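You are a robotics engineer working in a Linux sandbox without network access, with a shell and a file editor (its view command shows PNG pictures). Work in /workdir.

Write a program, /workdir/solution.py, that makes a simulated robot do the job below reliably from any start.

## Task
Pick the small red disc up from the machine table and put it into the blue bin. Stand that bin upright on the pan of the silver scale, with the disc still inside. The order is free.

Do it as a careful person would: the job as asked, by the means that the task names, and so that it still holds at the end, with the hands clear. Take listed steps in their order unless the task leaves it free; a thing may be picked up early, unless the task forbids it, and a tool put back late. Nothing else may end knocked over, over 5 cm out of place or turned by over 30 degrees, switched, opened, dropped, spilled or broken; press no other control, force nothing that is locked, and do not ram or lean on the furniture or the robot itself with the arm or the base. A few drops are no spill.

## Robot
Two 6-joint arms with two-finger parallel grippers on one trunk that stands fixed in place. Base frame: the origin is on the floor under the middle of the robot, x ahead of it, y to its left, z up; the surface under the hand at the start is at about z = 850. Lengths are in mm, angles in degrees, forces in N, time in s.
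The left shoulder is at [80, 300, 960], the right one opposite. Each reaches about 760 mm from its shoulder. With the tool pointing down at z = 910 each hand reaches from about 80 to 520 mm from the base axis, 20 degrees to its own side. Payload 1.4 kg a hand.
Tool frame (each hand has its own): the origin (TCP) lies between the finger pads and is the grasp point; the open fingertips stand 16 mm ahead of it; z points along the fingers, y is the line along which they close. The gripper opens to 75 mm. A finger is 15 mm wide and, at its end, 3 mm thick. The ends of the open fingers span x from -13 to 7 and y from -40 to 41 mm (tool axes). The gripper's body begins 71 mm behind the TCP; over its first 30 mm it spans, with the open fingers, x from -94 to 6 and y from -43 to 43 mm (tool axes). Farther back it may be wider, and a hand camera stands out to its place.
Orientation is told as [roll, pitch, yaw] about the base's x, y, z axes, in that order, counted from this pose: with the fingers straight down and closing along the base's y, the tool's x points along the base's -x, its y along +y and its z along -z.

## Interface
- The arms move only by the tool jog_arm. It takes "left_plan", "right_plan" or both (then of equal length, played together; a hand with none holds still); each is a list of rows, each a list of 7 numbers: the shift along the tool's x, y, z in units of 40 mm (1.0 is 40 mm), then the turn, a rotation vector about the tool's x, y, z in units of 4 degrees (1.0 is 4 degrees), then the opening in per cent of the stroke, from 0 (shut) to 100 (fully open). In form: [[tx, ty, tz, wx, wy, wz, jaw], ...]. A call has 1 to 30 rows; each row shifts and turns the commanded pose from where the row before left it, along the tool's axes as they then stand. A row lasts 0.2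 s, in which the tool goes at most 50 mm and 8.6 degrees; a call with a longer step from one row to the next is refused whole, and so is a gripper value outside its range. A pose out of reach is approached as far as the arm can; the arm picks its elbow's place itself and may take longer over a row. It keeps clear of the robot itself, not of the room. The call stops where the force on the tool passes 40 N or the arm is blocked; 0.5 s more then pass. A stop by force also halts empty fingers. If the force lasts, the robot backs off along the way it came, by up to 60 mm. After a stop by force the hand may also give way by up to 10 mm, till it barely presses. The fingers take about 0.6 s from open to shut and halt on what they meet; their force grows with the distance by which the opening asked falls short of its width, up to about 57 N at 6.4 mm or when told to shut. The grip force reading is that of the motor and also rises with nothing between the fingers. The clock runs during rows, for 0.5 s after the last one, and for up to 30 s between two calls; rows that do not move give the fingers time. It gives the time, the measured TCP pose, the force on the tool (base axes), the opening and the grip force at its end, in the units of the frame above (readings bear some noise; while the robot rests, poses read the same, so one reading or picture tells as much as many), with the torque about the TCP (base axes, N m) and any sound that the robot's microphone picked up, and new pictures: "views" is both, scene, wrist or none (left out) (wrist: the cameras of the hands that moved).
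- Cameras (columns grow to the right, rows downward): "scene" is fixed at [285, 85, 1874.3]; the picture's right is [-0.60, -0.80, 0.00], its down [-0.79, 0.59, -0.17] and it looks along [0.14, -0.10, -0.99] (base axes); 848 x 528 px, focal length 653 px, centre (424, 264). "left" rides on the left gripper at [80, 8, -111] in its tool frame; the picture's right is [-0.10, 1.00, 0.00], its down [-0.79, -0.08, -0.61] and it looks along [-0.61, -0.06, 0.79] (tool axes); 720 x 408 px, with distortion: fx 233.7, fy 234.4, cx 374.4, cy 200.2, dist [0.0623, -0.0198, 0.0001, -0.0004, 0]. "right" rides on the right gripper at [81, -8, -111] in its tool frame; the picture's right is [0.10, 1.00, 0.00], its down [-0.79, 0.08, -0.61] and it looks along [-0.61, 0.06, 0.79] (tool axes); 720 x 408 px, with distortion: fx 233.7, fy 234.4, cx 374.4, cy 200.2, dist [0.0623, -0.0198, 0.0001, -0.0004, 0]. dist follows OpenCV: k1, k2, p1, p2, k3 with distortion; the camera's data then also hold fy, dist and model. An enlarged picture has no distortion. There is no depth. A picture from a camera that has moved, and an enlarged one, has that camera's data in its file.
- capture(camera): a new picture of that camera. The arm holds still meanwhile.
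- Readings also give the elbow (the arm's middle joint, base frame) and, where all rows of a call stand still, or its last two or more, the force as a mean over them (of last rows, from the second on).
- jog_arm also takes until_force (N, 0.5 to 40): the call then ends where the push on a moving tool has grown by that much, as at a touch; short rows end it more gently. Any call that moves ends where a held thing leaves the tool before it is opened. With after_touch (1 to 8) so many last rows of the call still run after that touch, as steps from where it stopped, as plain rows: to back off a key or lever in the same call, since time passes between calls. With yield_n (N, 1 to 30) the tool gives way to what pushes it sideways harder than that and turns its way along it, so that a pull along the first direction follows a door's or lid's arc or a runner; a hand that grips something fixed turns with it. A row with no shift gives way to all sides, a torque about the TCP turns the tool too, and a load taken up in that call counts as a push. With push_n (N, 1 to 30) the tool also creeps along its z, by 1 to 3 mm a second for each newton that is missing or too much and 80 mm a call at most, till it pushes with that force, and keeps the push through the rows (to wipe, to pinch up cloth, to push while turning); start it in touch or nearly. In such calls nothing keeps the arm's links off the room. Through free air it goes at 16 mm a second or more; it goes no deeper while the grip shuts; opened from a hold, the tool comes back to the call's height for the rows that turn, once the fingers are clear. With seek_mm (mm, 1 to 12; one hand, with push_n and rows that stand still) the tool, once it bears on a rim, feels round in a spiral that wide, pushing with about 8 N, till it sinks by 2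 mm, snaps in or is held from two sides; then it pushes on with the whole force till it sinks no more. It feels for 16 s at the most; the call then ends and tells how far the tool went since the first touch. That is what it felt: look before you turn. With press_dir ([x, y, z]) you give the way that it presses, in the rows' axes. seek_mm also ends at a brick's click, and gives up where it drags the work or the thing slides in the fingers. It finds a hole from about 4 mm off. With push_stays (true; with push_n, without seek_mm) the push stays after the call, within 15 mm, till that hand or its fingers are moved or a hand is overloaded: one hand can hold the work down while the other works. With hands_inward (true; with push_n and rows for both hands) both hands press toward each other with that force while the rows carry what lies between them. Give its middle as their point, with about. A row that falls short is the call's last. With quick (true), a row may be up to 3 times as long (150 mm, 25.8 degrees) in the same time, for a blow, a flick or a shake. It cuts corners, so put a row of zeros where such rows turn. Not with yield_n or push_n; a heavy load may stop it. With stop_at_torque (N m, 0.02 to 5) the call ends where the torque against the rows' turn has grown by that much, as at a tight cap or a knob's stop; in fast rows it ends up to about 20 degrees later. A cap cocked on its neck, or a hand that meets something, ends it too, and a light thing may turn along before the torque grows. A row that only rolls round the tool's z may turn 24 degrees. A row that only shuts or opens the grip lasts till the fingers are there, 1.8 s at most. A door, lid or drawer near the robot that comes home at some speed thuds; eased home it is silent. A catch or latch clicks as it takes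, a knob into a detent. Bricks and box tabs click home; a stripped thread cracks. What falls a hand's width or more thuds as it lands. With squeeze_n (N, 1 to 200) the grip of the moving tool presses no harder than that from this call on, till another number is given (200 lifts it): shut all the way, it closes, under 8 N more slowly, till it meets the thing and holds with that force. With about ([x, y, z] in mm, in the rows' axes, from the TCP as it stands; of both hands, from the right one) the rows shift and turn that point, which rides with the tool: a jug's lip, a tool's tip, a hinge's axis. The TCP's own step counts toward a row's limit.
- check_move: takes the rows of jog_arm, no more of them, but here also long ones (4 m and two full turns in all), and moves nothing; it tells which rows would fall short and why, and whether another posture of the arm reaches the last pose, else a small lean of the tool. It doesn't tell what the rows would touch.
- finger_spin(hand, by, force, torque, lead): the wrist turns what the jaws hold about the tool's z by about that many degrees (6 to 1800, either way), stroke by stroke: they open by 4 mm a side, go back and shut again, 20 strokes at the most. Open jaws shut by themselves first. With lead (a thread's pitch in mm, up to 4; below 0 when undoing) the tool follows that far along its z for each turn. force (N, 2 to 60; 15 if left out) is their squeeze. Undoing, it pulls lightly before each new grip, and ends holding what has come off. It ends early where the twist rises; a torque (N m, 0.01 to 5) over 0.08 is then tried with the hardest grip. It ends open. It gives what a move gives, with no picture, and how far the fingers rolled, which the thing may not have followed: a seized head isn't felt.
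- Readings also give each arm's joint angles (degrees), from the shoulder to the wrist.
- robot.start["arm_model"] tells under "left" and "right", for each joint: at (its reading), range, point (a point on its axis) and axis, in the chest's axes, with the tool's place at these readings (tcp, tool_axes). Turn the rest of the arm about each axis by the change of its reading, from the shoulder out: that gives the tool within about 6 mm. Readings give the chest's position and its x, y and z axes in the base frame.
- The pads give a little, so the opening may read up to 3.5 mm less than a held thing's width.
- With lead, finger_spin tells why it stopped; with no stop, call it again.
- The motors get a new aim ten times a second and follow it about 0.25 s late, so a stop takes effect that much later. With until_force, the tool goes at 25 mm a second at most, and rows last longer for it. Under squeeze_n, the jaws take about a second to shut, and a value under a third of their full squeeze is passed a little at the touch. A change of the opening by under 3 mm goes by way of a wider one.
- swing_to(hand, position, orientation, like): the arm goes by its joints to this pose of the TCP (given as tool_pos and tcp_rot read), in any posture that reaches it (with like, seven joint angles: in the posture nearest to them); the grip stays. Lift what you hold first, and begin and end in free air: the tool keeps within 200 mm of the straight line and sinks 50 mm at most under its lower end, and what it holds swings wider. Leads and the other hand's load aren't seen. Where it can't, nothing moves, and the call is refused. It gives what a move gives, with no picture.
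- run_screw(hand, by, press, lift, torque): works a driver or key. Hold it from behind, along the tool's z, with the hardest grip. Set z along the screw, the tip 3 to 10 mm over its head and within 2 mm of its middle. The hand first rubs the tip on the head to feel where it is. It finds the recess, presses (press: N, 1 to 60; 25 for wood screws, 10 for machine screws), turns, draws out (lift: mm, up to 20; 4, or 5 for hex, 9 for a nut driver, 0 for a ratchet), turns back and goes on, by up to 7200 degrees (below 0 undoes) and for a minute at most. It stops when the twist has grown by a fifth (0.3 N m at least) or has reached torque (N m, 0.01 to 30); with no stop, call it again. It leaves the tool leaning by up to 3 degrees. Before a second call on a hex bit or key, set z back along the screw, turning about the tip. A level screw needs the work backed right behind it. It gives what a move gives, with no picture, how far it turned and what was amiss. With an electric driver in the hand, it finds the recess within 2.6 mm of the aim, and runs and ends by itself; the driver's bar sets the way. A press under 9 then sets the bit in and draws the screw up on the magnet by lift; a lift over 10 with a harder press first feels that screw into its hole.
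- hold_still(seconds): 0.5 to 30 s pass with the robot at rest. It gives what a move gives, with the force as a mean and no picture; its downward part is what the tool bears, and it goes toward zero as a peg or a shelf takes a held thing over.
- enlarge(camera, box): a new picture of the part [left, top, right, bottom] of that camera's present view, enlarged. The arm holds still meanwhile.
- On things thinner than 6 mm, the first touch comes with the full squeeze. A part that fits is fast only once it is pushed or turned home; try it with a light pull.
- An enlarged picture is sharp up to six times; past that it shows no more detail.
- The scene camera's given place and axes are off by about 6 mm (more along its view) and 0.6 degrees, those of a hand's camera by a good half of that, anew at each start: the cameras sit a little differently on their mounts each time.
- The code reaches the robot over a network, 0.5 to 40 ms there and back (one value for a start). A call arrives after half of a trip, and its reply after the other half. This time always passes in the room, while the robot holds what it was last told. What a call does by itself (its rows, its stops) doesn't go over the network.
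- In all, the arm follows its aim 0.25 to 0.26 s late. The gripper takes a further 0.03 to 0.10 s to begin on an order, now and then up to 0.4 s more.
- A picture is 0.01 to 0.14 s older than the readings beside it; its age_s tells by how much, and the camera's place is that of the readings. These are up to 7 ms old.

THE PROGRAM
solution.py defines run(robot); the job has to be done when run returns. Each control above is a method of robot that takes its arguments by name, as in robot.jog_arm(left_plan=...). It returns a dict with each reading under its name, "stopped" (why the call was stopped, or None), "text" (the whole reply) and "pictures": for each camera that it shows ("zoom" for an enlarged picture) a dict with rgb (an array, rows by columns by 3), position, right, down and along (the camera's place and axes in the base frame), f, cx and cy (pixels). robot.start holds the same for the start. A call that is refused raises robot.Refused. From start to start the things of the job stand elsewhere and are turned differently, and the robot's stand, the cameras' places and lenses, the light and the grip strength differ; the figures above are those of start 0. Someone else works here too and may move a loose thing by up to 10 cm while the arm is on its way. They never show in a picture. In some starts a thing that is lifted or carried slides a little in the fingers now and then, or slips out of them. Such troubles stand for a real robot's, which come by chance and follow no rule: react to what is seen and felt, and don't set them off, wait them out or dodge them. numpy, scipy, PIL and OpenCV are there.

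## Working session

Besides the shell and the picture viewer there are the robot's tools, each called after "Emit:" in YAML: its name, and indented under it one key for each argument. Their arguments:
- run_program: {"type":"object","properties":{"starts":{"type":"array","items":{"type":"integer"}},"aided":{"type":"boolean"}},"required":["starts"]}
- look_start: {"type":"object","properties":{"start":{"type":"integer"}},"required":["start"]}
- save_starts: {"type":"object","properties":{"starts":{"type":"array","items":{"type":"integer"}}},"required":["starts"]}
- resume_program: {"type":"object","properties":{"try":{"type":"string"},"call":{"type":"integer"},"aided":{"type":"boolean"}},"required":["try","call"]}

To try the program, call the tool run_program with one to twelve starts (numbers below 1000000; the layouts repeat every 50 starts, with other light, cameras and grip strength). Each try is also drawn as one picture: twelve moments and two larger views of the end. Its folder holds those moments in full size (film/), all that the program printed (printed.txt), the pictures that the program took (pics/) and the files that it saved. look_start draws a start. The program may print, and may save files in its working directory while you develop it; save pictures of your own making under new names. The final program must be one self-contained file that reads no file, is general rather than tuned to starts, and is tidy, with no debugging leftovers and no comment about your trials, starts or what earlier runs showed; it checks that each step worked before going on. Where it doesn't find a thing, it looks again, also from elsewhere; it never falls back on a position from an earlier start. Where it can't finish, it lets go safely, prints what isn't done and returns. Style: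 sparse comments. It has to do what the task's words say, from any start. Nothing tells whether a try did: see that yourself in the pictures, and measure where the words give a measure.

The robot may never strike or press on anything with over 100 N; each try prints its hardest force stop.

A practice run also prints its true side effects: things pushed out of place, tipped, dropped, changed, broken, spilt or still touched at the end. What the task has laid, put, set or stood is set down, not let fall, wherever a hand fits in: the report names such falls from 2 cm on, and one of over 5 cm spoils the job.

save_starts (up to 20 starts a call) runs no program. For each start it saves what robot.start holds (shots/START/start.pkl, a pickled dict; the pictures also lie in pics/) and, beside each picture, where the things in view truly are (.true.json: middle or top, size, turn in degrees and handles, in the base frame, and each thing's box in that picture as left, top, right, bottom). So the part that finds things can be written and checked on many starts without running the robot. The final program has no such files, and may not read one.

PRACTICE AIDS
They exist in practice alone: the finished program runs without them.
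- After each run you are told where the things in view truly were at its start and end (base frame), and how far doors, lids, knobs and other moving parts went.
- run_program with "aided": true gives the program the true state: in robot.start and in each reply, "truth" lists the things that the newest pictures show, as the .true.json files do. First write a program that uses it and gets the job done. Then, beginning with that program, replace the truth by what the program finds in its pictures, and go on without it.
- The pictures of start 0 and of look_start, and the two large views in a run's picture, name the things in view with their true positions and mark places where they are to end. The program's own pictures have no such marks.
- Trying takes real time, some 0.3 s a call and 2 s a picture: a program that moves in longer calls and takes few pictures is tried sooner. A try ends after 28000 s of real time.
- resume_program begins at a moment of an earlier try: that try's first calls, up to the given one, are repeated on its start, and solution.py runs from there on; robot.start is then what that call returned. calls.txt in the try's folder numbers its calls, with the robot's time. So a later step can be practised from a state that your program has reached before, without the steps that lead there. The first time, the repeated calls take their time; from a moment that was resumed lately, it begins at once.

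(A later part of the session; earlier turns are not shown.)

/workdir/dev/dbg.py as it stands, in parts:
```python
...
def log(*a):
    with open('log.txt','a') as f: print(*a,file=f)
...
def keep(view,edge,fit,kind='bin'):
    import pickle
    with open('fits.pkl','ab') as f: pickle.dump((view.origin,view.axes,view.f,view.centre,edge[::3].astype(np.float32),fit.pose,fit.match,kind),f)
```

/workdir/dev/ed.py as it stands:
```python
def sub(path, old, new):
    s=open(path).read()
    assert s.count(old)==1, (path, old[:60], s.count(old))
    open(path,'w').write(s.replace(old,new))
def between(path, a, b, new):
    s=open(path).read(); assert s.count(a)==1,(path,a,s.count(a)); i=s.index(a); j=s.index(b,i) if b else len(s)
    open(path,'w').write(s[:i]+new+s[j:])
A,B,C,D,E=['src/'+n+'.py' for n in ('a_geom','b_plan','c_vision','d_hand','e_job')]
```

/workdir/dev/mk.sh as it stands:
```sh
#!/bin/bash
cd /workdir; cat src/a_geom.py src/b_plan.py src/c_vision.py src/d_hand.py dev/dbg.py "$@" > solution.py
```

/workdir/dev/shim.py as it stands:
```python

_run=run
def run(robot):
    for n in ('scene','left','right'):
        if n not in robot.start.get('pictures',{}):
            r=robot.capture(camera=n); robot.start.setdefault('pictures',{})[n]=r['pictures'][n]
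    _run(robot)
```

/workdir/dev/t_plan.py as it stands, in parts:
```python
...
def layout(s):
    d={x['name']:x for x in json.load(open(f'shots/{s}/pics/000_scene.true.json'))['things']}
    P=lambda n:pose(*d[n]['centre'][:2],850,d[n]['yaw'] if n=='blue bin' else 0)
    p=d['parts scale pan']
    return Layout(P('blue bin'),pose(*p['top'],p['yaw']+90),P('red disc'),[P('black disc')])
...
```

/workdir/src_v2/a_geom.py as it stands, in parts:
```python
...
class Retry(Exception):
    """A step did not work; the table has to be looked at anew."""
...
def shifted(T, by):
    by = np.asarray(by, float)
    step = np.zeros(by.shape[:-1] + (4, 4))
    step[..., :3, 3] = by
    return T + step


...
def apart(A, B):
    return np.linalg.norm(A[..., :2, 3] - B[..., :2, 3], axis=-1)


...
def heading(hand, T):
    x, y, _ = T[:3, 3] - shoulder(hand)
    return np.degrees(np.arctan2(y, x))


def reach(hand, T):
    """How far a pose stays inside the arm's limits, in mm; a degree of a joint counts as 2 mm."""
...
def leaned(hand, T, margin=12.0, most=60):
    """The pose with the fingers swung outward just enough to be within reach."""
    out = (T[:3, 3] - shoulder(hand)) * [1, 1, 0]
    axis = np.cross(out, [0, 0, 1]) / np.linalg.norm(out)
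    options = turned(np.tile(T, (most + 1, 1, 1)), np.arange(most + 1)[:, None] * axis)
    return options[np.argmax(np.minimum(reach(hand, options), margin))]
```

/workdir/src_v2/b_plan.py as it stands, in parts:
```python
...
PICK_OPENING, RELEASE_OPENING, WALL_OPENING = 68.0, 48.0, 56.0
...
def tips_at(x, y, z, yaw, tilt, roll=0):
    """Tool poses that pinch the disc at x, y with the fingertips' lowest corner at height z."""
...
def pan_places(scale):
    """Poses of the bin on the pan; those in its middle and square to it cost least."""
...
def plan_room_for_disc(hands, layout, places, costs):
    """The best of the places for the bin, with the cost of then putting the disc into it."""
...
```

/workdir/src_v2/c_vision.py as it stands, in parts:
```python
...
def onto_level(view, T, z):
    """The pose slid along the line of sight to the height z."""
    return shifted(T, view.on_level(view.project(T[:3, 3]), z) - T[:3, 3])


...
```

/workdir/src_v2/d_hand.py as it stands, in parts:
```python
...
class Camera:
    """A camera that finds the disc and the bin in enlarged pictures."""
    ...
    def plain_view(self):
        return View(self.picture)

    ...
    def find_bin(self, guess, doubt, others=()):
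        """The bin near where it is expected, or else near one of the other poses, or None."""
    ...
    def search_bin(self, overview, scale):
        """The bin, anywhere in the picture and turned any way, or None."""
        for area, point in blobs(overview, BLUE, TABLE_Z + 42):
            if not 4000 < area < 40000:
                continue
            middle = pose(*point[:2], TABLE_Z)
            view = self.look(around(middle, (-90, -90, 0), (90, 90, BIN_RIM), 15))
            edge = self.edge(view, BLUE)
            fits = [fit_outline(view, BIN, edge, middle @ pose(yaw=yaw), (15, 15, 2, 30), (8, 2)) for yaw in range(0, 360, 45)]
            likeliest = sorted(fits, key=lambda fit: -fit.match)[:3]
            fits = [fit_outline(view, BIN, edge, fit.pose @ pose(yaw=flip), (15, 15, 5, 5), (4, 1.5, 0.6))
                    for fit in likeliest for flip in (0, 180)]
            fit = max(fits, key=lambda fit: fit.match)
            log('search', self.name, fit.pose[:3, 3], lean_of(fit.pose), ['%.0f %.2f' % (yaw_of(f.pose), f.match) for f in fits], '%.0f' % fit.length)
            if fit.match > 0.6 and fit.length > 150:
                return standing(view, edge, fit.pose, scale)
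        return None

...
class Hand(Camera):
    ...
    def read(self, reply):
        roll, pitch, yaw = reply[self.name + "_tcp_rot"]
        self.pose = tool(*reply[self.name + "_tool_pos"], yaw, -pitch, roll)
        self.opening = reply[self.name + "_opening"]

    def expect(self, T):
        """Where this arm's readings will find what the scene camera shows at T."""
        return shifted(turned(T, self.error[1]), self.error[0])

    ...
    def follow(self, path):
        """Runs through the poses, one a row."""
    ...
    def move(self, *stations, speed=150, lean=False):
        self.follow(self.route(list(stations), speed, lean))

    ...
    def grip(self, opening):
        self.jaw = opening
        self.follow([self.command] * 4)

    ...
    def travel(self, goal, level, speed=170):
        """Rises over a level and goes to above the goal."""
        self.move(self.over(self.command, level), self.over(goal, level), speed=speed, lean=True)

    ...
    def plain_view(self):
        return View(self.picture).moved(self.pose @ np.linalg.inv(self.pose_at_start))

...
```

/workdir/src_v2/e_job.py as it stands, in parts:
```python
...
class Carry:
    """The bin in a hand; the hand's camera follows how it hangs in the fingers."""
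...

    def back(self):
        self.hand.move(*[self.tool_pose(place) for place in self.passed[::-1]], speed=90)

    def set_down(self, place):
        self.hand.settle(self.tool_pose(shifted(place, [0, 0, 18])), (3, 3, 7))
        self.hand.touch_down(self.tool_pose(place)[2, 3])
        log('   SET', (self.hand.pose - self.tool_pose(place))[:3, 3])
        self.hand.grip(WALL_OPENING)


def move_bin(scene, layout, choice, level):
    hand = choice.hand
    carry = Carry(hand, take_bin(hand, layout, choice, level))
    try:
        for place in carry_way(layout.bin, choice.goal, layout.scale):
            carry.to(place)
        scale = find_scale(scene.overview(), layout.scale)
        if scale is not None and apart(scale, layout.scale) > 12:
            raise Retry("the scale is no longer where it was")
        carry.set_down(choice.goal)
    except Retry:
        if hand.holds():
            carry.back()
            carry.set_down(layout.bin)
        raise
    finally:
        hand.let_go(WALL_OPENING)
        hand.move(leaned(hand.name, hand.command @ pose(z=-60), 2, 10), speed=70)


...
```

View /workdir/runs/018_start28/film.png

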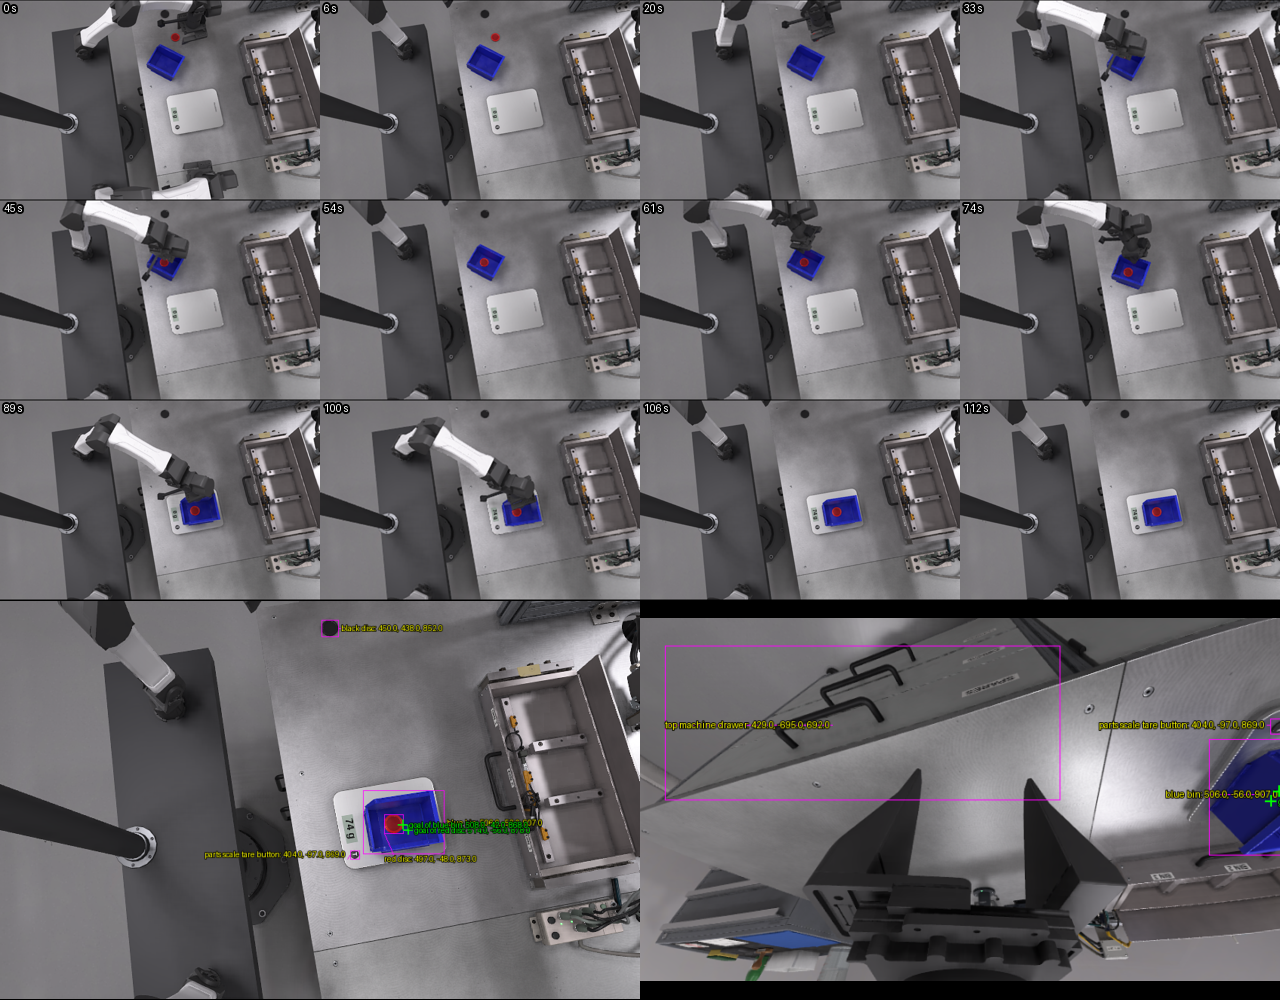

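```bash
cd /workdir; cat > dev/force.py <<'EOF'

# ---- forced troubles (development only)
def _which(robot):
    d={x['name']:x for x in robot.start['truth']}
    return tuple(int(round(v)) for v in d['red disc']['centre'][:2])
_counts={}
def _n(k):
    _counts[k]=_counts.get(k,0)+1; return _counts[k]
def f_lookouts():
    o=Camera.search_bin
    def search_bin(self,*a):
        if self.name=='scene' and _n('sb')<=6: log('FORCED no bin'); return None
        return o(self,*a)
    Camera.search_bin=search_bin
def f_lookdisc():
    o=Camera.search_disc
    def search_disc(self,*a):
        if self.name=='scene' and _n('sd')<=6: log('FORCED no disc'); return None
        return o(self,*a)
    Camera.search_disc=search_disc
def f_lookscale():
    global find_scale
    o=find_scale
    def find_scale(view,last=None):
        if view.origin[2]>1500 and _n('fs')<=5: log('FORCED no scale'); return None
        return o(view,last)
def f_putback():
    global put_disc_in
    o=put_disc_in
    def put_disc_in(hand,layout,release,level):
        if _n('pd')<=3:
            hand.travel(hand.expect(layout.bin)@release,level); hand.adrift=True
            raise Retry('forced')
        return o(hand,layout,release,level)
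def f_back():
    o=Carry.watch
    def watch(self):
        if _n('w')==4: raise Retry('forced')
        return o(self)
    Carry.watch=watch
def f_onscale():
    global put_disc_in
    o=put_disc_in
    def put_disc_in(hand,layout,release,level):
        if _n('pd')==1:
            spot=hand.expect(shifted(layout.scale,[-10,20,0]))
            T=leaned(hand.name,shifted(tips_at(0,0,15,heading(hand.name,spot),np.array(20.)),spot[:3,3]))
            hand.travel(T,level); hand.move(T); hand.grip(PICK_OPENING)
            raise Retry('forced')
        return o(hand,layout,release,level)
def f_binfirst():
    global plan_next
    o=plan_next
    def plan_next(hands,layout):
        if _n('pn')==1:
            pans,c=pan_places(layout.scale)
            return 'bin',plan_room_for_disc(hands,layout,pans,c)
        return o(hands,layout)
def f_giveup():
    o=Camera.search_disc
    Camera.search_disc=lambda self,*a: None
def f_dropbin():
    o=Carry.watch
    def watch(self):
        if _n('w')==3:
            self.hand.jaw=30; self.hand.follow([self.hand.command]*4); self.hand.jaw=0; self.hand.follow([self.hand.command]*4)
        return o(self)
    Carry.watch=watch
_run2=run
def run(robot):
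    k=_which(robot)
    for key,f in FORCED.items():
        if abs(key[0]-k[0])<3 and abs(key[1]-k[1])<3:
            log('FORCING',f.__name__); f()
    _run2(robot)
FORCED={(476,312):f_lookouts,(544,337):f_lookdisc,(479,247):f_putback,(457,220):f_back,(546,21):f_onscale,(482,199):f_binfirst,(582,45):f_giveup,(630,131):f_lookscale}
EOF
python - <<'EOF'
exec(open('/workdir/dev/ed.py').read())
sub(E,'''    def back(self):''','''    def line_up(self, scene):
        """Corrects the arm's error by where the scene camera shows the carried bin."""
        hand, place = self.hand, self.passed[-1]
        expected = shifted(place, (hand.pose @ self.held - hand.expect(place))[:3, 3])
        seen = scene.find_bin(expected, 20)
        if seen is not None:
            miss = (onto_level(scene.plain_view(), seen, expected[2, 3]) - expected)[:3, 3]
            log('   LINEUP', miss, 'z %.1f' % (seen - expected)[2, 3])

    def back(self):''')
sub(E,'''        carry.set_down(choice.goal)
''','''        carry.line_up(scene)
        carry.set_down(choice.goal)
''')
EOF
dev/mk.sh src/e_job.py dev/shim.py dev/force.py; python -c "import solution"
```

```text
(no output)
```

Emit:
run_program:
  starts: [28,29,30,31,34,36,37,38]
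  aided: true

```text
start 28: the program ran to its end; ended at 159 s after 115 calls; force stops 0; side effects: none; picture: runs/019_start28/film.png
truly, at the start (base frame, mm): red disc middle [476.0, 312.0, 852.0], turned 166.0 degrees; blue bin middle [403.0, 183.0, 889.0], turned -129.0 degrees; parts scale pan top [508.0, -42.0, 868.0], turned -90.0 degrees; black disc middle [450.0, 438.0, 852.0], turned -90.0 degrees; parts scale tare button middle [404.0, -97.0, 869.0], slid to -0.0 (shut 0.0, open 2.0); parts scale middle [490.0, -42.0, 859.0], turned -90.0 degrees; masking tape strip middle [850.0, 224.0, 915.0], turned -90.0 degrees
truly, at the end (base frame, mm): red disc middle [504.0, -43.0, 873.0], turned -112.0 degrees; blue bin middle [514.0, -40.0, 907.0], turned -89.0 degrees; parts scale pan top [508.0, -42.0, 868.0], turned -90.0 degrees; black disc middle [450.0, 438.0, 852.0], turned -90.0 degrees; parts scale tare button middle [404.0, -97.0, 869.0], slid to -0.0 (shut 0.0, open 2.0); top machine drawer middle [429.0, -695.0, 692.0], slid to 0.0 (shut 0.0, open 360.0)
truly, parts that move: parts scale tare button slides from 0 (shut) to 2 (open) mm: -0 at the start, -0 to -0 on the way, -0 at the end; top machine drawer slides from 0 (shut) to 360 (open) mm: 0 at the start, 0 to 0 on the way, 0 at the end; first cupboard door turns from 0 (shut) to 110 (open) degrees: 0 at the start, 0 to 0 on the way, 0 at the end; bin drawer slides from 0 (shut) to 170 (open) mm: 0 at the start, 0 to 0 on the way, 0 at the end
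Done: the bin stands on the pan of the scale with the disc inside.

start 29: the program ran to its end; ended at 135 s after 94 calls; force stops 0; side effects: none; picture: runs/019_start29/film.png
truly, at the start (base frame, mm): red disc middle [544.0, 337.0, 852.0], turned 111.0 degrees; blue bin middle [450.0, 4.0, 889.0], turned -87.0 degrees; parts scale pan top [515.0, -160.0, 868.0], turned -90.0 degrees; parts scale tare button middle [411.0, -215.0, 869.0], slid to -0.0 (shut 0.0, open 2.0); parts scale middle [497.0, -160.0, 859.0], turned -90.0 degrees; black disc middle [457.0, 320.0, 852.0], turned -90.0 degrees; top machine drawer middle [479.0, -695.0, 692.0], slid to 0.0 (shut 0.0, open 360.0)
truly, at the end (base frame, mm): red disc middle [511.0, -175.0, 873.0], turned 42.0 degrees; blue bin middle [519.0, -162.0, 907.0], turned -90.0 degrees; parts scale pan top [515.0, -160.0, 868.0], turned -90.0 degrees; black disc middle [457.0, 320.0, 852.0], turned -90.0 degrees; parts scale tare button middle [411.0, -215.0, 869.0], slid to -0.0 (shut 0.0, open 2.0); parts scale middle [497.0, -160.0, 859.0], turned -90.0 degrees; top machine drawer middle [479.0, -695.0, 692.0], slid to 0.0 (shut 0.0, open 360.0)
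truly, parts that move: parts scale tare button slides from 0 (shut) to 2 (open) mm: -0 at the start, -0 to -0 on the way, -0 at the end; top machine drawer slides from 0 (shut) to 360 (open) mm: 0 at the start, 0 to 0 on the way, 0 at the end; first cupboard door turns from 0 (shut) to 110 (open) degrees: 0 at the start, 0 to 0 on the way, 0 at the end; second cupboard door turns from 0 (shut) to 110 (open) degrees: 0 at the start, 0 to 0 on the way, 0 at the end
Looking again: the disc is no longer where it was.
Done: the bin stands on the pan of the scale with the disc inside.

start 30: the program ran to its end; ended at 177 s after 131 calls; force stops 0; side effects: none; picture: runs/019_start30/film.png
truly, at the start (base frame, mm): red disc middle [479.0, 247.0, 852.0], turned 42.0 degrees; blue bin middle [418.0, 78.0, 889.0], turned -168.0 degrees; parts scale pan top [558.0, -119.0, 868.0], turned -90.0 degrees; black disc middle [500.0, 361.0, 852.0], turned -90.0 degrees; parts scale tare button middle [454.0, -174.0, 869.0], slid to -0.0 (shut 0.0, open 2.0); parts scale middle [540.0, -119.0, 859.0], turned -90.0 degrees; first cupboard door middle [359.0, 231.0, 470.0], turned to 0.0 degrees (shut 0.0, open 110.0); second cupboard door middle [359.0, -141.0, 470.0], turned to 0.0 degrees (shut 0.0, open 110.0)
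truly, at the end (base frame, mm): red disc middle [565.0, -111.0, 873.0], turned 78.0 degrees; blue bin middle [553.0, -119.0, 907.0], turned -179.0 degrees; parts scale pan top [558.0, -119.0, 868.0], turned -90.0 degrees; black disc middle [500.0, 361.0, 852.0], turned -90.0 degrees; parts scale tare button middle [454.0, -174.0, 869.0], slid to -0.0 (shut 0.0, open 2.0); parts scale middle [540.0, -119.0, 859.0], turned -90.0 degrees
truly, parts that move: parts scale tare button slides from 0 (shut) to 2 (open) mm: -0 at the start, -0 to -0 on the way, -0 at the end; first cupboard door turns from 0 (shut) to 110 (open) degrees: 0 at the start, 0 to 0 on the way, 0 at the end; second cupboard door turns from 0 (shut) to 110 (open) degrees: 0 at the start, 0 to 0 on the way, 0 at the end; bin drawer slides from 0 (shut) to 170 (open) mm: 0 at the start, 0 to 0 on the way, 0 at the end
Looking again: the disc is no longer where it was.
Looking again: forced.
Looking again: forced.
Looking again: forced.
Looking again: the left hand can't bring the disc into the bin.
Done: the bin stands on the pan of the scale with the disc inside.

start 31: the program ran to its end; ended at 166 s after 112 calls; force stops 0; side effects: none; picture: runs/019_start31/film.png
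truly, at the start (base frame, mm): red disc middle [457.0, 220.0, 852.0], turned -105.0 degrees; blue bin middle [506.0, 3.0, 889.0], turned 51.0 degrees; parts scale pan top [608.0, -191.0, 868.0], turned -90.0 degrees; parts scale tare button middle [504.0, -246.0, 869.0], slid to -0.0 (shut 0.0, open 2.0); black disc middle [550.0, 289.0, 852.0], turned -90.0 degrees; parts scale middle [590.0, -191.0, 859.0], turned -90.0 degrees; second cupboard door middle [409.0, -241.0, 470.0], turned to 0.0 degrees (shut 0.0, open 110.0); first cupboard door middle [409.0, 131.0, 470.0], turned to 0.0 degrees (shut 0.0, open 110.0)
truly, at the end (base frame, mm): red disc middle [615.0, -181.0, 873.0], turned -65.0 degrees; blue bin middle [605.0, -185.0, 907.0], turned 92.0 degrees; parts scale pan top [608.0, -191.0, 868.0], turned -90.0 degrees; parts scale tare button middle [504.0, -246.0, 869.0], slid to -0.0 (shut 0.0, open 2.0); black disc middle [550.0, 289.0, 852.0], turned -90.0 degrees; parts scale middle [590.0, -191.0, 859.0], turned -90.0 degrees
truly, parts that move: parts scale tare button slides from 0 (shut) to 2 (open) mm: -0 at the start, -0 to -0 on the way, -0 at the end; second cupboard door turns from 0 (shut) to 110 (open) degrees: 0 at the start, 0 to 0 on the way, 0 at the end; first cupboard door turns from 0 (shut) to 110 (open) degrees: 0 at the start, 0 to 0 on the way, 0 at the end; bin drawer slides from 0 (shut) to 170 (open) mm: 0 at the start, 0 to 0 on the way, 0 at the end
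Looking again: forced.
Done: the bin stands on the pan of the scale with the disc inside.

start 34: the program ran to its end; ended at 128 s after 93 calls; force stops 0; side effects: none; picture: runs/019_start34/film.png
truly, at the start (base frame, mm): red disc middle [546.0, 21.0, 852.0], turned -74.0 degrees; blue bin middle [404.0, -86.0, 889.0], turned -136.0 degrees; parts scale pan top [508.0, -309.0, 868.0], turned -90.0 degrees; parts scale tare button middle [404.0, -364.0, 869.0], slid to -0.0 (shut 0.0, open 2.0); black disc middle [450.0, 171.0, 852.0], turned -90.0 degrees; parts scale middle [490.0, -309.0, 859.0], turned -90.0 degrees; first cupboard door middle [309.0, 231.0, 470.0], turned to 0.0 degrees (shut 0.0, open 110.0); second cupboard door middle [309.0, -141.0, 470.0], turned to 0.0 degrees (shut 0.0, open 110.0)
truly, at the end (base frame, mm): red disc middle [502.0, -291.0, 873.0], turned -6.0 degrees; blue bin middle [510.0, -304.0, 907.0], turned -91.0 degrees; parts scale pan top [508.0, -309.0, 868.0], turned -90.0 degrees; parts scale tare button middle [404.0, -364.0, 869.0], slid to -0.0 (shut 0.0, open 2.0); parts scale middle [490.0, -309.0, 859.0], turned -90.0 degrees; black disc middle [450.0, 171.0, 852.0], turned -90.0 degrees
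truly, parts that move: parts scale tare button slides from 0 (shut) to 2 (open) mm: -0 at the start, -0 to -0 on the way, -0 at the end; first cupboard door turns from 0 (shut) to 110 (open) degrees: 0 at the start, 0 to 0 on the way, 0 at the end; second cupboard door turns from 0 (shut) to 110 (open) degrees: 0 at the start, 0 to 0 on the way, 0 at the end; bin drawer slides from 0 (shut) to 170 (open) mm: 0 at the start, 0 to 0 on the way, 0 at the end
Looking again: forced.
Done: the bin stands on the pan of the scale with the disc inside.

start 36: the program ran to its end; ended at 185 s after 122 calls; force stops 0; side effects: none; picture: runs/019_start36/film.png
truly, at the start (base frame, mm): red disc middle [630.0, 131.0, 852.0], turned 40.0 degrees; blue bin middle [494.0, 44.0, 889.0], turned 138.0 degrees; parts scale pan top [608.0, -177.0, 868.0], turned -90.0 degrees; parts scale tare button middle [504.0, -232.0, 869.0], slid to -0.0 (shut 0.0, open 2.0); black disc middle [550.0, 303.0, 852.0], turned -90.0 degrees; parts scale middle [590.0, -177.0, 859.0], turned -90.0 degrees; top machine drawer middle [529.0, -545.0, 692.0], slid to 0.0 (shut 0.0, open 360.0); first cupboard door middle [409.0, 431.0, 470.0], turned to 0.0 degrees (shut 0.0, open 110.0)
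truly, at the end (base frame, mm): red disc middle [622.0, -187.0, 873.0], turned 4.0 degrees; blue bin middle [607.0, -173.0, 907.0], turned 91.0 degrees; parts scale pan top [608.0, -177.0, 868.0], turned -90.0 degrees; parts scale tare button middle [504.0, -232.0, 869.0], slid to -0.0 (shut 0.0, open 2.0); black disc middle [550.0, 303.0, 852.0], turned -90.0 degrees; top machine drawer middle [529.0, -545.0, 692.0], slid to 0.0 (shut 0.0, open 360.0); parts scale middle [590.0, -177.0, 859.0], turned -90.0 degrees
truly, parts that move: parts scale tare button slides from 0 (shut) to 2 (open) mm: -0 at the start, -0 to -0 on the way, -0 at the end; top machine drawer slides from 0 (shut) to 360 (open) mm: 0 at the start, 0 to 0 on the way, 0 at the end; first cupboard door turns from 0 (shut) to 110 (open) degrees: 0 at the start, 0 to 0 on the way, 0 at the end; bin drawer slides from 0 (shut) to 170 (open) mm: 0 at the start, 0 to 0 on the way, 0 at the end; second cupboard door turns from 0 (shut) to 110 (open) degrees: 0 at the start, 0 to 0 on the way, 0 at the end; suction pen button slides from 0 (shut) to 3 (open) mm: -0 at the start, -0 to -0 on the way, -0 at the end
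Looking again: the disc is no longer where it was.
Looking again: the disc is no longer where it was.
Looking again: the bin is no longer where it was.
Done: the bin stands on the pan of the scale with the disc inside.

start 37: the program ran to its end; ended at 126 s after 82 calls; force stops 0; side effects: none; picture: runs/019_start37/film.png
truly, at the start (base frame, mm): red disc middle [482.0, 199.0, 852.0], turned -22.0 degrees; blue bin middle [496.0, -37.0, 889.0], turned -18.0 degrees; parts scale pan top [446.0, -260.0, 868.0], turned -90.0 degrees; parts scale tare button middle [342.0, -315.0, 869.0], slid to -0.0 (shut 0.0, open 2.0); black disc middle [388.0, 220.0, 852.0], turned -90.0 degrees; parts scale middle [428.0, -260.0, 859.0], turned -90.0 degrees; second cupboard door middle [359.0, -191.0, 470.0], turned to 0.0 degrees (shut 0.0, open 110.0); first cupboard door middle [359.0, 181.0, 470.0], turned to 0.0 degrees (shut 0.0, open 110.0)
truly, at the end (base frame, mm): red disc middle [459.0, -266.0, 873.0], turned -12.0 degrees; blue bin middle [449.0, -258.0, 907.0], turned 0.0 degrees; parts scale pan top [446.0, -260.0, 868.0], turned -90.0 degrees; parts scale tare button middle [342.0, -315.0, 869.0], slid to -0.0 (shut 0.0, open 2.0); parts scale middle [428.0, -260.0, 859.0], turned -90.0 degrees; black disc middle [388.0, 220.0, 852.0], turned -90.0 degrees
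truly, parts that move: parts scale tare button slides from 0 (shut) to 2 (open) mm: -0 at the start, -0 to -0 on the way, -0 at the end; second cupboard door turns from 0 (shut) to 110 (open) degrees: 0 at the start, 0 to 0 on the way, 0 at the end; first cupboard door turns from 0 (shut) to 110 (open) degrees: 0 at the start, 0 to 0 on the way, 0 at the end
Looking again: the bin is no longer where it was.
Done: the bin stands on the pan of the scale with the disc inside.

start 38: the program ran to its end; ended at 39 s after 22 calls; force stops 0; side effects: none; picture: runs/019_start38/film.png
truly, at the start (base frame, mm): red disc middle [582.0, 45.0, 852.0], turned 96.0 degrees; blue bin middle [560.0, -166.0, 889.0], turned 76.0 degrees; parts scale pan top [558.0, -401.0, 868.0], turned -90.0 degrees; parts scale tare button middle [454.0, -456.0, 869.0], slid to -0.0 (shut 0.0, open 2.0); parts scale middle [540.0, -401.0, 859.0], turned -90.0 degrees; black disc middle [500.0, 79.0, 852.0], turned -90.0 degrees; first cupboard door middle [359.0, 231.0, 470.0], turned to 0.0 degrees (shut 0.0, open 110.0); second cupboard door middle [359.0, -141.0, 470.0], turned to 0.0 degrees (shut 0.0, open 110.0)
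truly, at the end (base frame, mm): red disc middle [582.0, 45.0, 852.0], turned 96.0 degrees; blue bin middle [560.0, -166.0, 889.0], turned 76.0 degrees; parts scale pan top [558.0, -401.0, 868.0], turned -90.0 degrees; parts scale tare button middle [454.0, -456.0, 869.0], slid to -0.0 (shut 0.0, open 2.0); parts scale middle [540.0, -401.0, 859.0], turned -90.0 degrees
truly, parts that move: parts scale tare button slides from 0 (shut) to 2 (open) mm: -0 at the start, -0 to -0 on the way, -0 at the end; first cupboard door turns from 0 (shut) to 110 (open) degrees: 0 at the start, 0 to 0 on the way, 0 at the end; second cupboard door turns from 0 (shut) to 110 (open) degrees: 0 at the start, 0 to 0 on the way, 0 at the end
Not done, as the disc is nowhere to be seen. When last seen: the disc is not in the bin; the bin is not in the middle of the pan.
```

```bash
cd /workdir; python dev/brief.py 019; for s in 28 29 30 31 34 36 37; do echo == $s; grep -E "LINEUP|SURVEY|SET|SWING|FORCED|^search (left|right)|^scale" runs/019_start$s/log.txt | grep -v "^scale.*), (" | cut -c1-170; done
```

```text
019_start28 | disc left 0.4 o15/3 m(-0 1 z-0) o11/4 bin left 0.3 o9/2 H13/8 H8/6 bin right 0.0 o16/4 | off 8 bin>=0.68 disc>=0.70 search>=0.92 F13 lens2
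019_start29 | disc left 0.4 o10/3 R:the disc moved(bin 0 disc 48) disc left 0.4 o5/3 m(1 1 z0) o9/3 bin right 0.0 o15/4 | off 3 bin>=0.67 disc>=0.99 search>=0.88 F13 lens2
019_start30 | disc left 0.4 o7/2 R:the disc moved(bin 0 disc 84) disc left 1.2 o7/2 m(-1 -1 z0) R:with disc forced R:with disc forced R:with disc forced R:the left hand can't bring the disc into the  SWING disc left 1.5 o6/2 m(1 0 z-0) o14/4 bin right 0.2 o15/4 | off 6 bin>=0.18 disc>=0.93 search>=0.94 F15 lens1
019_start31 | disc right 5.2 o13/1 m(-3 -2 z-0) m(-3 2 z-0) o13/1 bin right 0.6 o14/2 R:forced(bin 5 disc 4) bin right 1.4 o13/2 | off 5 bin>=0.69 disc>=0.99 search>=0.90 F15 lens1
019_start34 | disc left 2.8 o6/2 m(2 1 z-1) R:forced(bin 4 disc 315) disc right 0.4 o7/2 m(1 1 z-0) o13/3 bin right 0.2 o18/2 | off 5 bin>=0.63 disc>=0.97 search>=0.97 F10 lens2
019_start36 | disc left 3.0 o37/5 R:the disc moved(bin 0 disc 0) disc left 4.2 o33/7 R:the disc moved(bin 91 disc 36) disc left 8.3 o13/4 m(-2 -0 z-1) o15/5 R:with disc the bin moved o13/5 bin right 0.4 o7/3 | off 2 bin>=0.71 disc>=0.94 search>=0.73 F15 lens1
019_start37 | bin right 5.4 R:the bin moved(bin 66 disc 0) disc left 0.4 o10/1 m(1 1 z0) o12/2 bin right 0.5 o10/3 | off 4 bin>=0.39 disc>=0.99 search>=0.80 F15 lens2
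019_start38 |  | off 4 bin>=0.00 disc>=0.00 search>=0.69 F8 lens0
== 28
scale [('0.63', array([499.0, -33.9,  -0.4]))]
FORCED no bin
FORCED no bin
search left [406.4 191.4 846.1] [1.6 3.5] ['-131 0.92', '50 0.66', '-131 0.92', '50 0.66', '139 0.69', '-49 0.44'] 358
SURVEY bin [404.6 191.5 850.0] -131.4 0.0 disc [468.6 324.4 850.0] [array([442.1, 450.1])] off pan 244.4
FORCED no bin
FORCED no bin
search left [403.4 189.6 849.2] [1.6 3.5] ['-131 0.92', '50 0.65', '140 0.68', '-47 0.44', '140 0.68', '-47 0.44'] 361
SURVEY bin [404.4 189.1 850.0] -132.1 0.0 disc [404.6 204.0 853.0] [array([442.2, 449.8])] off pan 242.1
   LINEUP [-17.0  -3.5   0.0] z 7.2
   SET [-3.1 -0.5  1.4]
FORCED no bin
FORCED no bin
search left [479.8 -40.8 860.6] [2.0 1.7] ['-90 0.98', '107 0.62', '-90 0.98', '107 0.62', '1 0.76', '-169 0.50'] 260
SURVEY bin [476.7 -38.0 868.0] -89.7 0.0 disc [462.4 -38.3 871.0] [array([442.2, 449.8])] off pan 22.6
scale [('0.24', array([498.1, -32.4,  -0.2]))]
   LINEUP [4.6 3.6 0.0] z 9.6
   SET [ 0.5  0.7 -0.7]
SURVEY bin [506.4 -30.9 868.0] -89.1 0.0 disc [494.8 -33.7 871.0] [array([442.4, 449.8])] off pan 8.3
== 29
scale [('0.53', array([ 520.3, -173.5,  359.3]))]
FORCED no disc
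FORCED no disc
search left [453.2 -13.3 862.2] [-3.0 -1.8] ['-86 0.88', '94 0.50', '-86 0.88', '94 0.50', '94 0.50', '-86 0.88'] 308
SURVEY bin [455.1  -8.4 850.0] -87.3 0.0 disc [548.5 327.3 850.0] [array([462.3, 302.8])] off pan 177.5
FORCED no disc
FORCED no disc
search left [454.6  -8.3 863.1] [-3.0 -1.7] ['-86 0.90', '94 0.53', '-86 0.90', '94 0.53', '94 0.53', '-86 0.90'] 308
SURVEY bin [455.1  -8.4 850.0] -87.3 0.0 disc [524.7 285.2 850.0] [array([462.1, 303.1])] off pan 177.6
FORCED no disc
FORCED no disc
search left [454.0  -9.2 863.0] [-3.8 -1.4] ['-86 0.94', '94 0.72', '-86 0.94', '94 0.72', '94 0.72', '-86 0.94'] 281
SURVEY bin [455.1  -8.4 850.0] -87.3 0.0 disc [451.8 -24.2 853.0] [array([462.1, 303.1])] off pan 177.6
   LINEUP [ 1.2 -0.2 -0.0] z -0.0
   SET [ 0.6 -0.4 -2.6]
SURVEY bin [ 523.2 -174.8  868.0] -90.1 0.0 disc [ 515.9 -187.7  871.0] [array([462.1, 303.1])] off pan 2.9
== 30
scale [('0.43', array([ 557.1, -119.3,  359.9]))]
SURVEY bin [418.4  75.7 850.0] -168.1 0.0 disc [478.3 242.0 850.0] [array([496.9, 353.3])] off pan 239.3
SURVEY bin [418.4  75.7 850.0] -168.1 0.0 disc [521.3 170.1 850.0] [array([496.9, 353.3])] off pan 237.5
   SWING [ 1.7  1.2  0.0  0.0 -0.3  0.2]
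SURVEY bin [418.4  75.7 850.0] -168.1 0.0 disc [525.7 166.6 850.0] [array([496.9, 353.3])] off pan 237.6
SURVEY bin [418.4  75.7 850.0] -168.1 0.0 disc [430.3  84.9 853.0] [array([496.9, 353.3])] off pan 237.9
scale [('0.17', array([ 556.9, -117.6,    0.4]))]
   SET [ 1.2  3.3 -0.1]
SURVEY bin [ 551.0 -118.4  868.0] -178.7 0.0 disc [ 562.7 -111.0  871.0] [array([496.9, 353.3])] off pan 6.1
== 31
scale [('0.50', array([ 595.3, -191.6,  360.2]))]
SURVEY bin [496.5  -1.3 850.0] 50.9 0.0 disc [448.0 214.2 850.0] [array([539.3, 280.4])] off pan 214.5
SURVEY bin [496.7  -1.1 850.0] 50.9 0.0 disc [505.8  -3.9 853.0] [array([539.3, 280.4])] off pan 214.3
   SET [ 2.8  2.1 -1.8]
SURVEY bin [501.4  -0.2 850.0] 50.8 0.0 disc [510.1  -3.6 853.0] [array([539.3, 280.4])] off pan 212.9
   LINEUP [1.1 2.0 0.0] z -2.8
   SET [ 0.2  0.8 -3.6]
SURVEY bin [ 593.6 -187.2  868.0] 91.2 0.0 disc [ 602.3 -183.2  871.0] [array([539.3, 280.4])] off pan 4.6
== 34
scale [('0.49', array([ 512.9, -316.2,   -0.1]))]
SURVEY bin [407.9 -93.8 850.0] -136.2 0.0 disc [549.9  11.8 850.0] [array([452.9, 159.4])] off pan 245.9
SURVEY bin [405.5 -90.1 850.0] -138.0 0.0 disc [ 518.8 -302.0  868.0] [array([453.1, 159.4])] off pan 250.2
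SURVEY bin [405.4 -90.1 850.0] -138.0 0.0 disc [409.1 -77.2 853.0] [array([453.1, 159.4])] off pan 250.5
   LINEUP [-4.9  8.6  0.0] z 3.1
   SET [ 3.7 -2.9  0.4]
SURVEY bin [ 513.3 -311.4  868.0] -90.6 0.0 disc [ 505.8 -298.5  871.0] [array([452.9, 159.4])] off pan 5.0
== 36
FORCED no scale
FORCED no scale
scale [('0.32', array([ 580.5, -128.1,    0.3]))]
search left [488.2  61.5 836.4] [0.9 3.0] ['137 0.77', '-39 0.41', '137 0.77', '-39 0.41', '49 0.44', '-131 0.42'] 314
SURVEY bin [482.8  66.1 850.0] 138.2 0.0 disc [597.9 148.1 850.0] [array([533.5, 312.8])] off pan 217.4
FORCED no scale
FORCED no scale
search left [488.3  61.4 836.4] [1.0 3.0] ['138 0.76', '-39 0.38', '138 0.76', '-39 0.38', '48 0.42', '-129 0.48'] 307
SURVEY bin [482.9  65.9 850.0] 138.2 0.0 disc [598.2 148.0 850.0] [array([535.6, 313.2])] off pan 225.9
FORCED no scale
scale [('0.53', array([ 605.1, -178.0,    0.2]))]
SURVEY bin [556.9  13.8 850.0] 137.3 0.0 disc [627.6 128.0 850.0] [array([548.4, 297.8])] off pan 197.8
SURVEY bin [460.1 124.7 850.0] 125.6 0.0 disc [479.0 121.1 853.0] [array([548.4, 297.8])] off pan 335.7
   LINEUP [-0.1 -0.1  0.0] z 6.2
   SET [ 3.9  1.7 -5.2]
SURVEY bin [ 606.0 -175.6  868.0] 90.4 0.0 disc [ 619.5 -188.7  871.0] [array([548.4, 297.8])] off pan 2.5
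== 37
scale [('0.51', array([ 447.3, -268.2,   -0.1]))]
SURVEY bin [497.7 -44.9 850.0] -17.9 0.0 disc [481.8 189.3 850.0] [array([386.9, 209.2])] off pan 228.9
SURVEY bin [440.3 -78.3 850.0] -13.1 0.0 disc [481.8 189.3 850.0] [array([386.9, 209.2])] off pan 190.0
SURVEY bin [440.3 -78.4 850.0] -13.1 0.0 disc [448.1 -89.3 853.0] [array([386.9, 209.2])] off pan 189.9
scale []
   SET [ 5.9  1.9 -2.3]
SURVEY bin [ 450.8 -267.6  868.0] -0.2 0.0 disc [ 461.0 -274.2  871.0] [array([386.9, 209.2])] off pan 3.5
```

```bash
cd /workdir; python - <<'EOF'
exec(open('/workdir/dev/ed.py').read())
between(E,'    def line_up(self, scene):','    def back(self):','''    def lined_up(self, scene, goal):
        """The goal, corrected by where the scene camera shows the carried bin."""
        hand, here = self.hand, self.passed[-1]
        expected = shifted(here, (hand.pose @ self.held - hand.expect(here))[:3, 3])
        seen = scene.find_bin(expected, 20)
        if seen is None:
            return goal
        better = shifted(goal, (expected - onto_level(scene.plain_view(), seen, expected[2, 3]))[:3, 3])
        log('   LINEUP', (better - goal)[:3, 3], 'z %.1f' % (seen - expected)[2, 3])
        return better if apart(better, goal) < 25 and hand.reach(better @ np.linalg.inv(self.held)) > 4 else goal

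''')
sub(E,'''        carry.line_up(scene)
        carry.set_down(choice.goal)
''','''        carry.set_down(carry.lined_up(scene, choice.goal))
''')
sub(D,'''            log('search', self.name''','''            keep(view, edge, fit, 'search')
            log('search', self.name''')
EOF
grep -n "def back" -B14 -A3 src/e_job.py; cat dev/ed.py dev/show.py dev/bad.py; dev/mk.sh src/e_job.py dev/shim.py; python -c "import solution"
```

```text
171-            if np.linalg.norm(turn_between(goal, self.tool_pose(place))) < 6:
172-                break
173-
174-    def lined_up(self, scene, goal):
175-        """The goal, corrected by where the scene camera shows the carried bin."""
176-        hand, here = self.hand, self.passed[-1]
177-        expected = shifted(here, (hand.pose @ self.held - hand.expect(here))[:3, 3])
178-        seen = scene.find_bin(expected, 20)
179-        if seen is None:
180-            return goal
181-        better = shifted(goal, (expected - onto_level(scene.plain_view(), seen, expected[2, 3]))[:3, 3])
182-        log('   LINEUP', (better - goal)[:3, 3], 'z %.1f' % (seen - expected)[2, 3])
183-        return better if apart(better, goal) < 25 and hand.reach(better @ np.linalg.inv(self.held)) > 4 else goal
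184-
185:    def back(self):
186-        self.hand.move(*[self.tool_pose(place) for place in self.passed[::-1]], speed=90)
187-
188-    def set_down(self, place):
def sub(path, old, new):
    s=open(path).read()
    assert s.count(old)==1, (path, old[:60], s.count(old))
    open(path,'w').write(s.replace(old,new))
def between(path, a, b, new):
    s=open(path).read(); assert s.count(a)==1,(path,a,s.count(a)); i=s.index(a); j=s.index(b,i) if b else len(s)
    open(path,'w').write(s[:i]+new+s[j:])
A,B,C,D,E=['src/'+n+'.py' for n in ('a_geom','b_plan','c_vision','d_hand','e_job')]
"""show.py out run cols width kind from to: overlays of fits"""
import sys
a=sys.argv[1:]; sys.argv=sys.argv[:1]
exec(open('dev/bad.py').read())
fs=[]
F=[f for f in fits(a[1]) if (f[7] if len(f)>7 else 'bin')==a[4]]
for i,fit in list(enumerate(F))[int(a[5]):int(a[6])]:
    n,v=picture(a[1],fit); o=f'/tmp/{i}_{n}_{fit[6]:.2f}.png'; overlay(v,fit[5],fit[4],o,DISC if a[4]=='disc' else BIN); fs.append(o)
subprocess.run(['python','dev/mp.py',a[0],a[2],a[3]]+fs)
"""bad.py out maxmatch runs... : overlays of poor bin fits"""
import sys,pickle,subprocess,os
sys.argv,args=sys.argv[:1],sys.argv[1:]
exec(open('dev/ov.py').read().split("if __name__")[0])
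def fits(run):
    out=[]
    try: f=open(f'runs/{run}/fits.pkl','rb')
    except FileNotFoundError: return out
    while True:
        try: out.append(pickle.load(f))
        except EOFError: return out
def picture(run,fit,cache={}):
    if run not in cache: cache[run]=[(p,json.load(open(p))) for p in sorted(glob.glob(f'runs/{run}/pics/*zoom.json'))]
    p,d=min(cache[run],key=lambda pd:abs(pd[1]['f']-fit[2])+np.abs(np.array([pd[1]['cx'],pd[1]['cy']])-.5-fit[3]).sum()+100*np.abs(np.array(pd[1]['along'])-fit[1][2]).sum()+0.1*np.linalg.norm(np.array(pd[1]['position'])-fit[0]))
    d=dict(d); d['rgb']=cv2.imread(p[:-5]+'.png')[...,::-1].copy(); v=View(d); v.origin=fit[0]; return os.path.basename(p)[:3],v
def overlay(v,T,edge,out,pieces=None):
    pieces=pieces or BIN
    im=v.rgb[...,::-1].copy(); m=np.zeros(im.shape[:2],np.uint8)
    for p in pieces:
        c=v.project(apply(T,p)); cv2.fillConvexPoly(m,cv2.convexHull(np.round(c*16).astype(np.int32)),255,shift=4)
    cv2.drawContours(im,cv2.findContours(m,cv2.RETR_LIST,cv2.CHAIN_APPROX_NONE)[0],-1,(0,0,255),1)
    if len(edge):
      d=outline_distance(v,pieces,T,edge)*v.mm_per_pixel(T[:3,3])
      for p,e in zip(edge,d): cv2.circle(im,(int(round(p[0])),int(round(p[1]))),2,(255,255,255) if abs(e)<0.8 else (0,255,255) if e>0 else (0,255,0),-1)
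    cv2.imwrite(out,im)
if args:
    fs=[]; allm=[]
    for run in args[2:]:
        run=os.path.basename(run)
        for fit in fits(run):
            kind=fit[7] if len(fit)>7 else 'bin'
            allm.append(fit[6])
            if fit[6]<float(args[1])+(0.25 if kind=='disc' else 0):
                n,v=picture(run,fit); o=f'/tmp/{run[4:]}_{n}_{fit[6]:.2f}.png'; overlay(v,fit[5],fit[4],o,DISC if kind=='disc' else BIN); fs.append(o)
    print(len(fs),'of',len(allm),np.percentile(allm,[5,25,50,75]))
    subprocess.run(['python','dev/mp.py',args[0],'3','620']+fs[:12])
```

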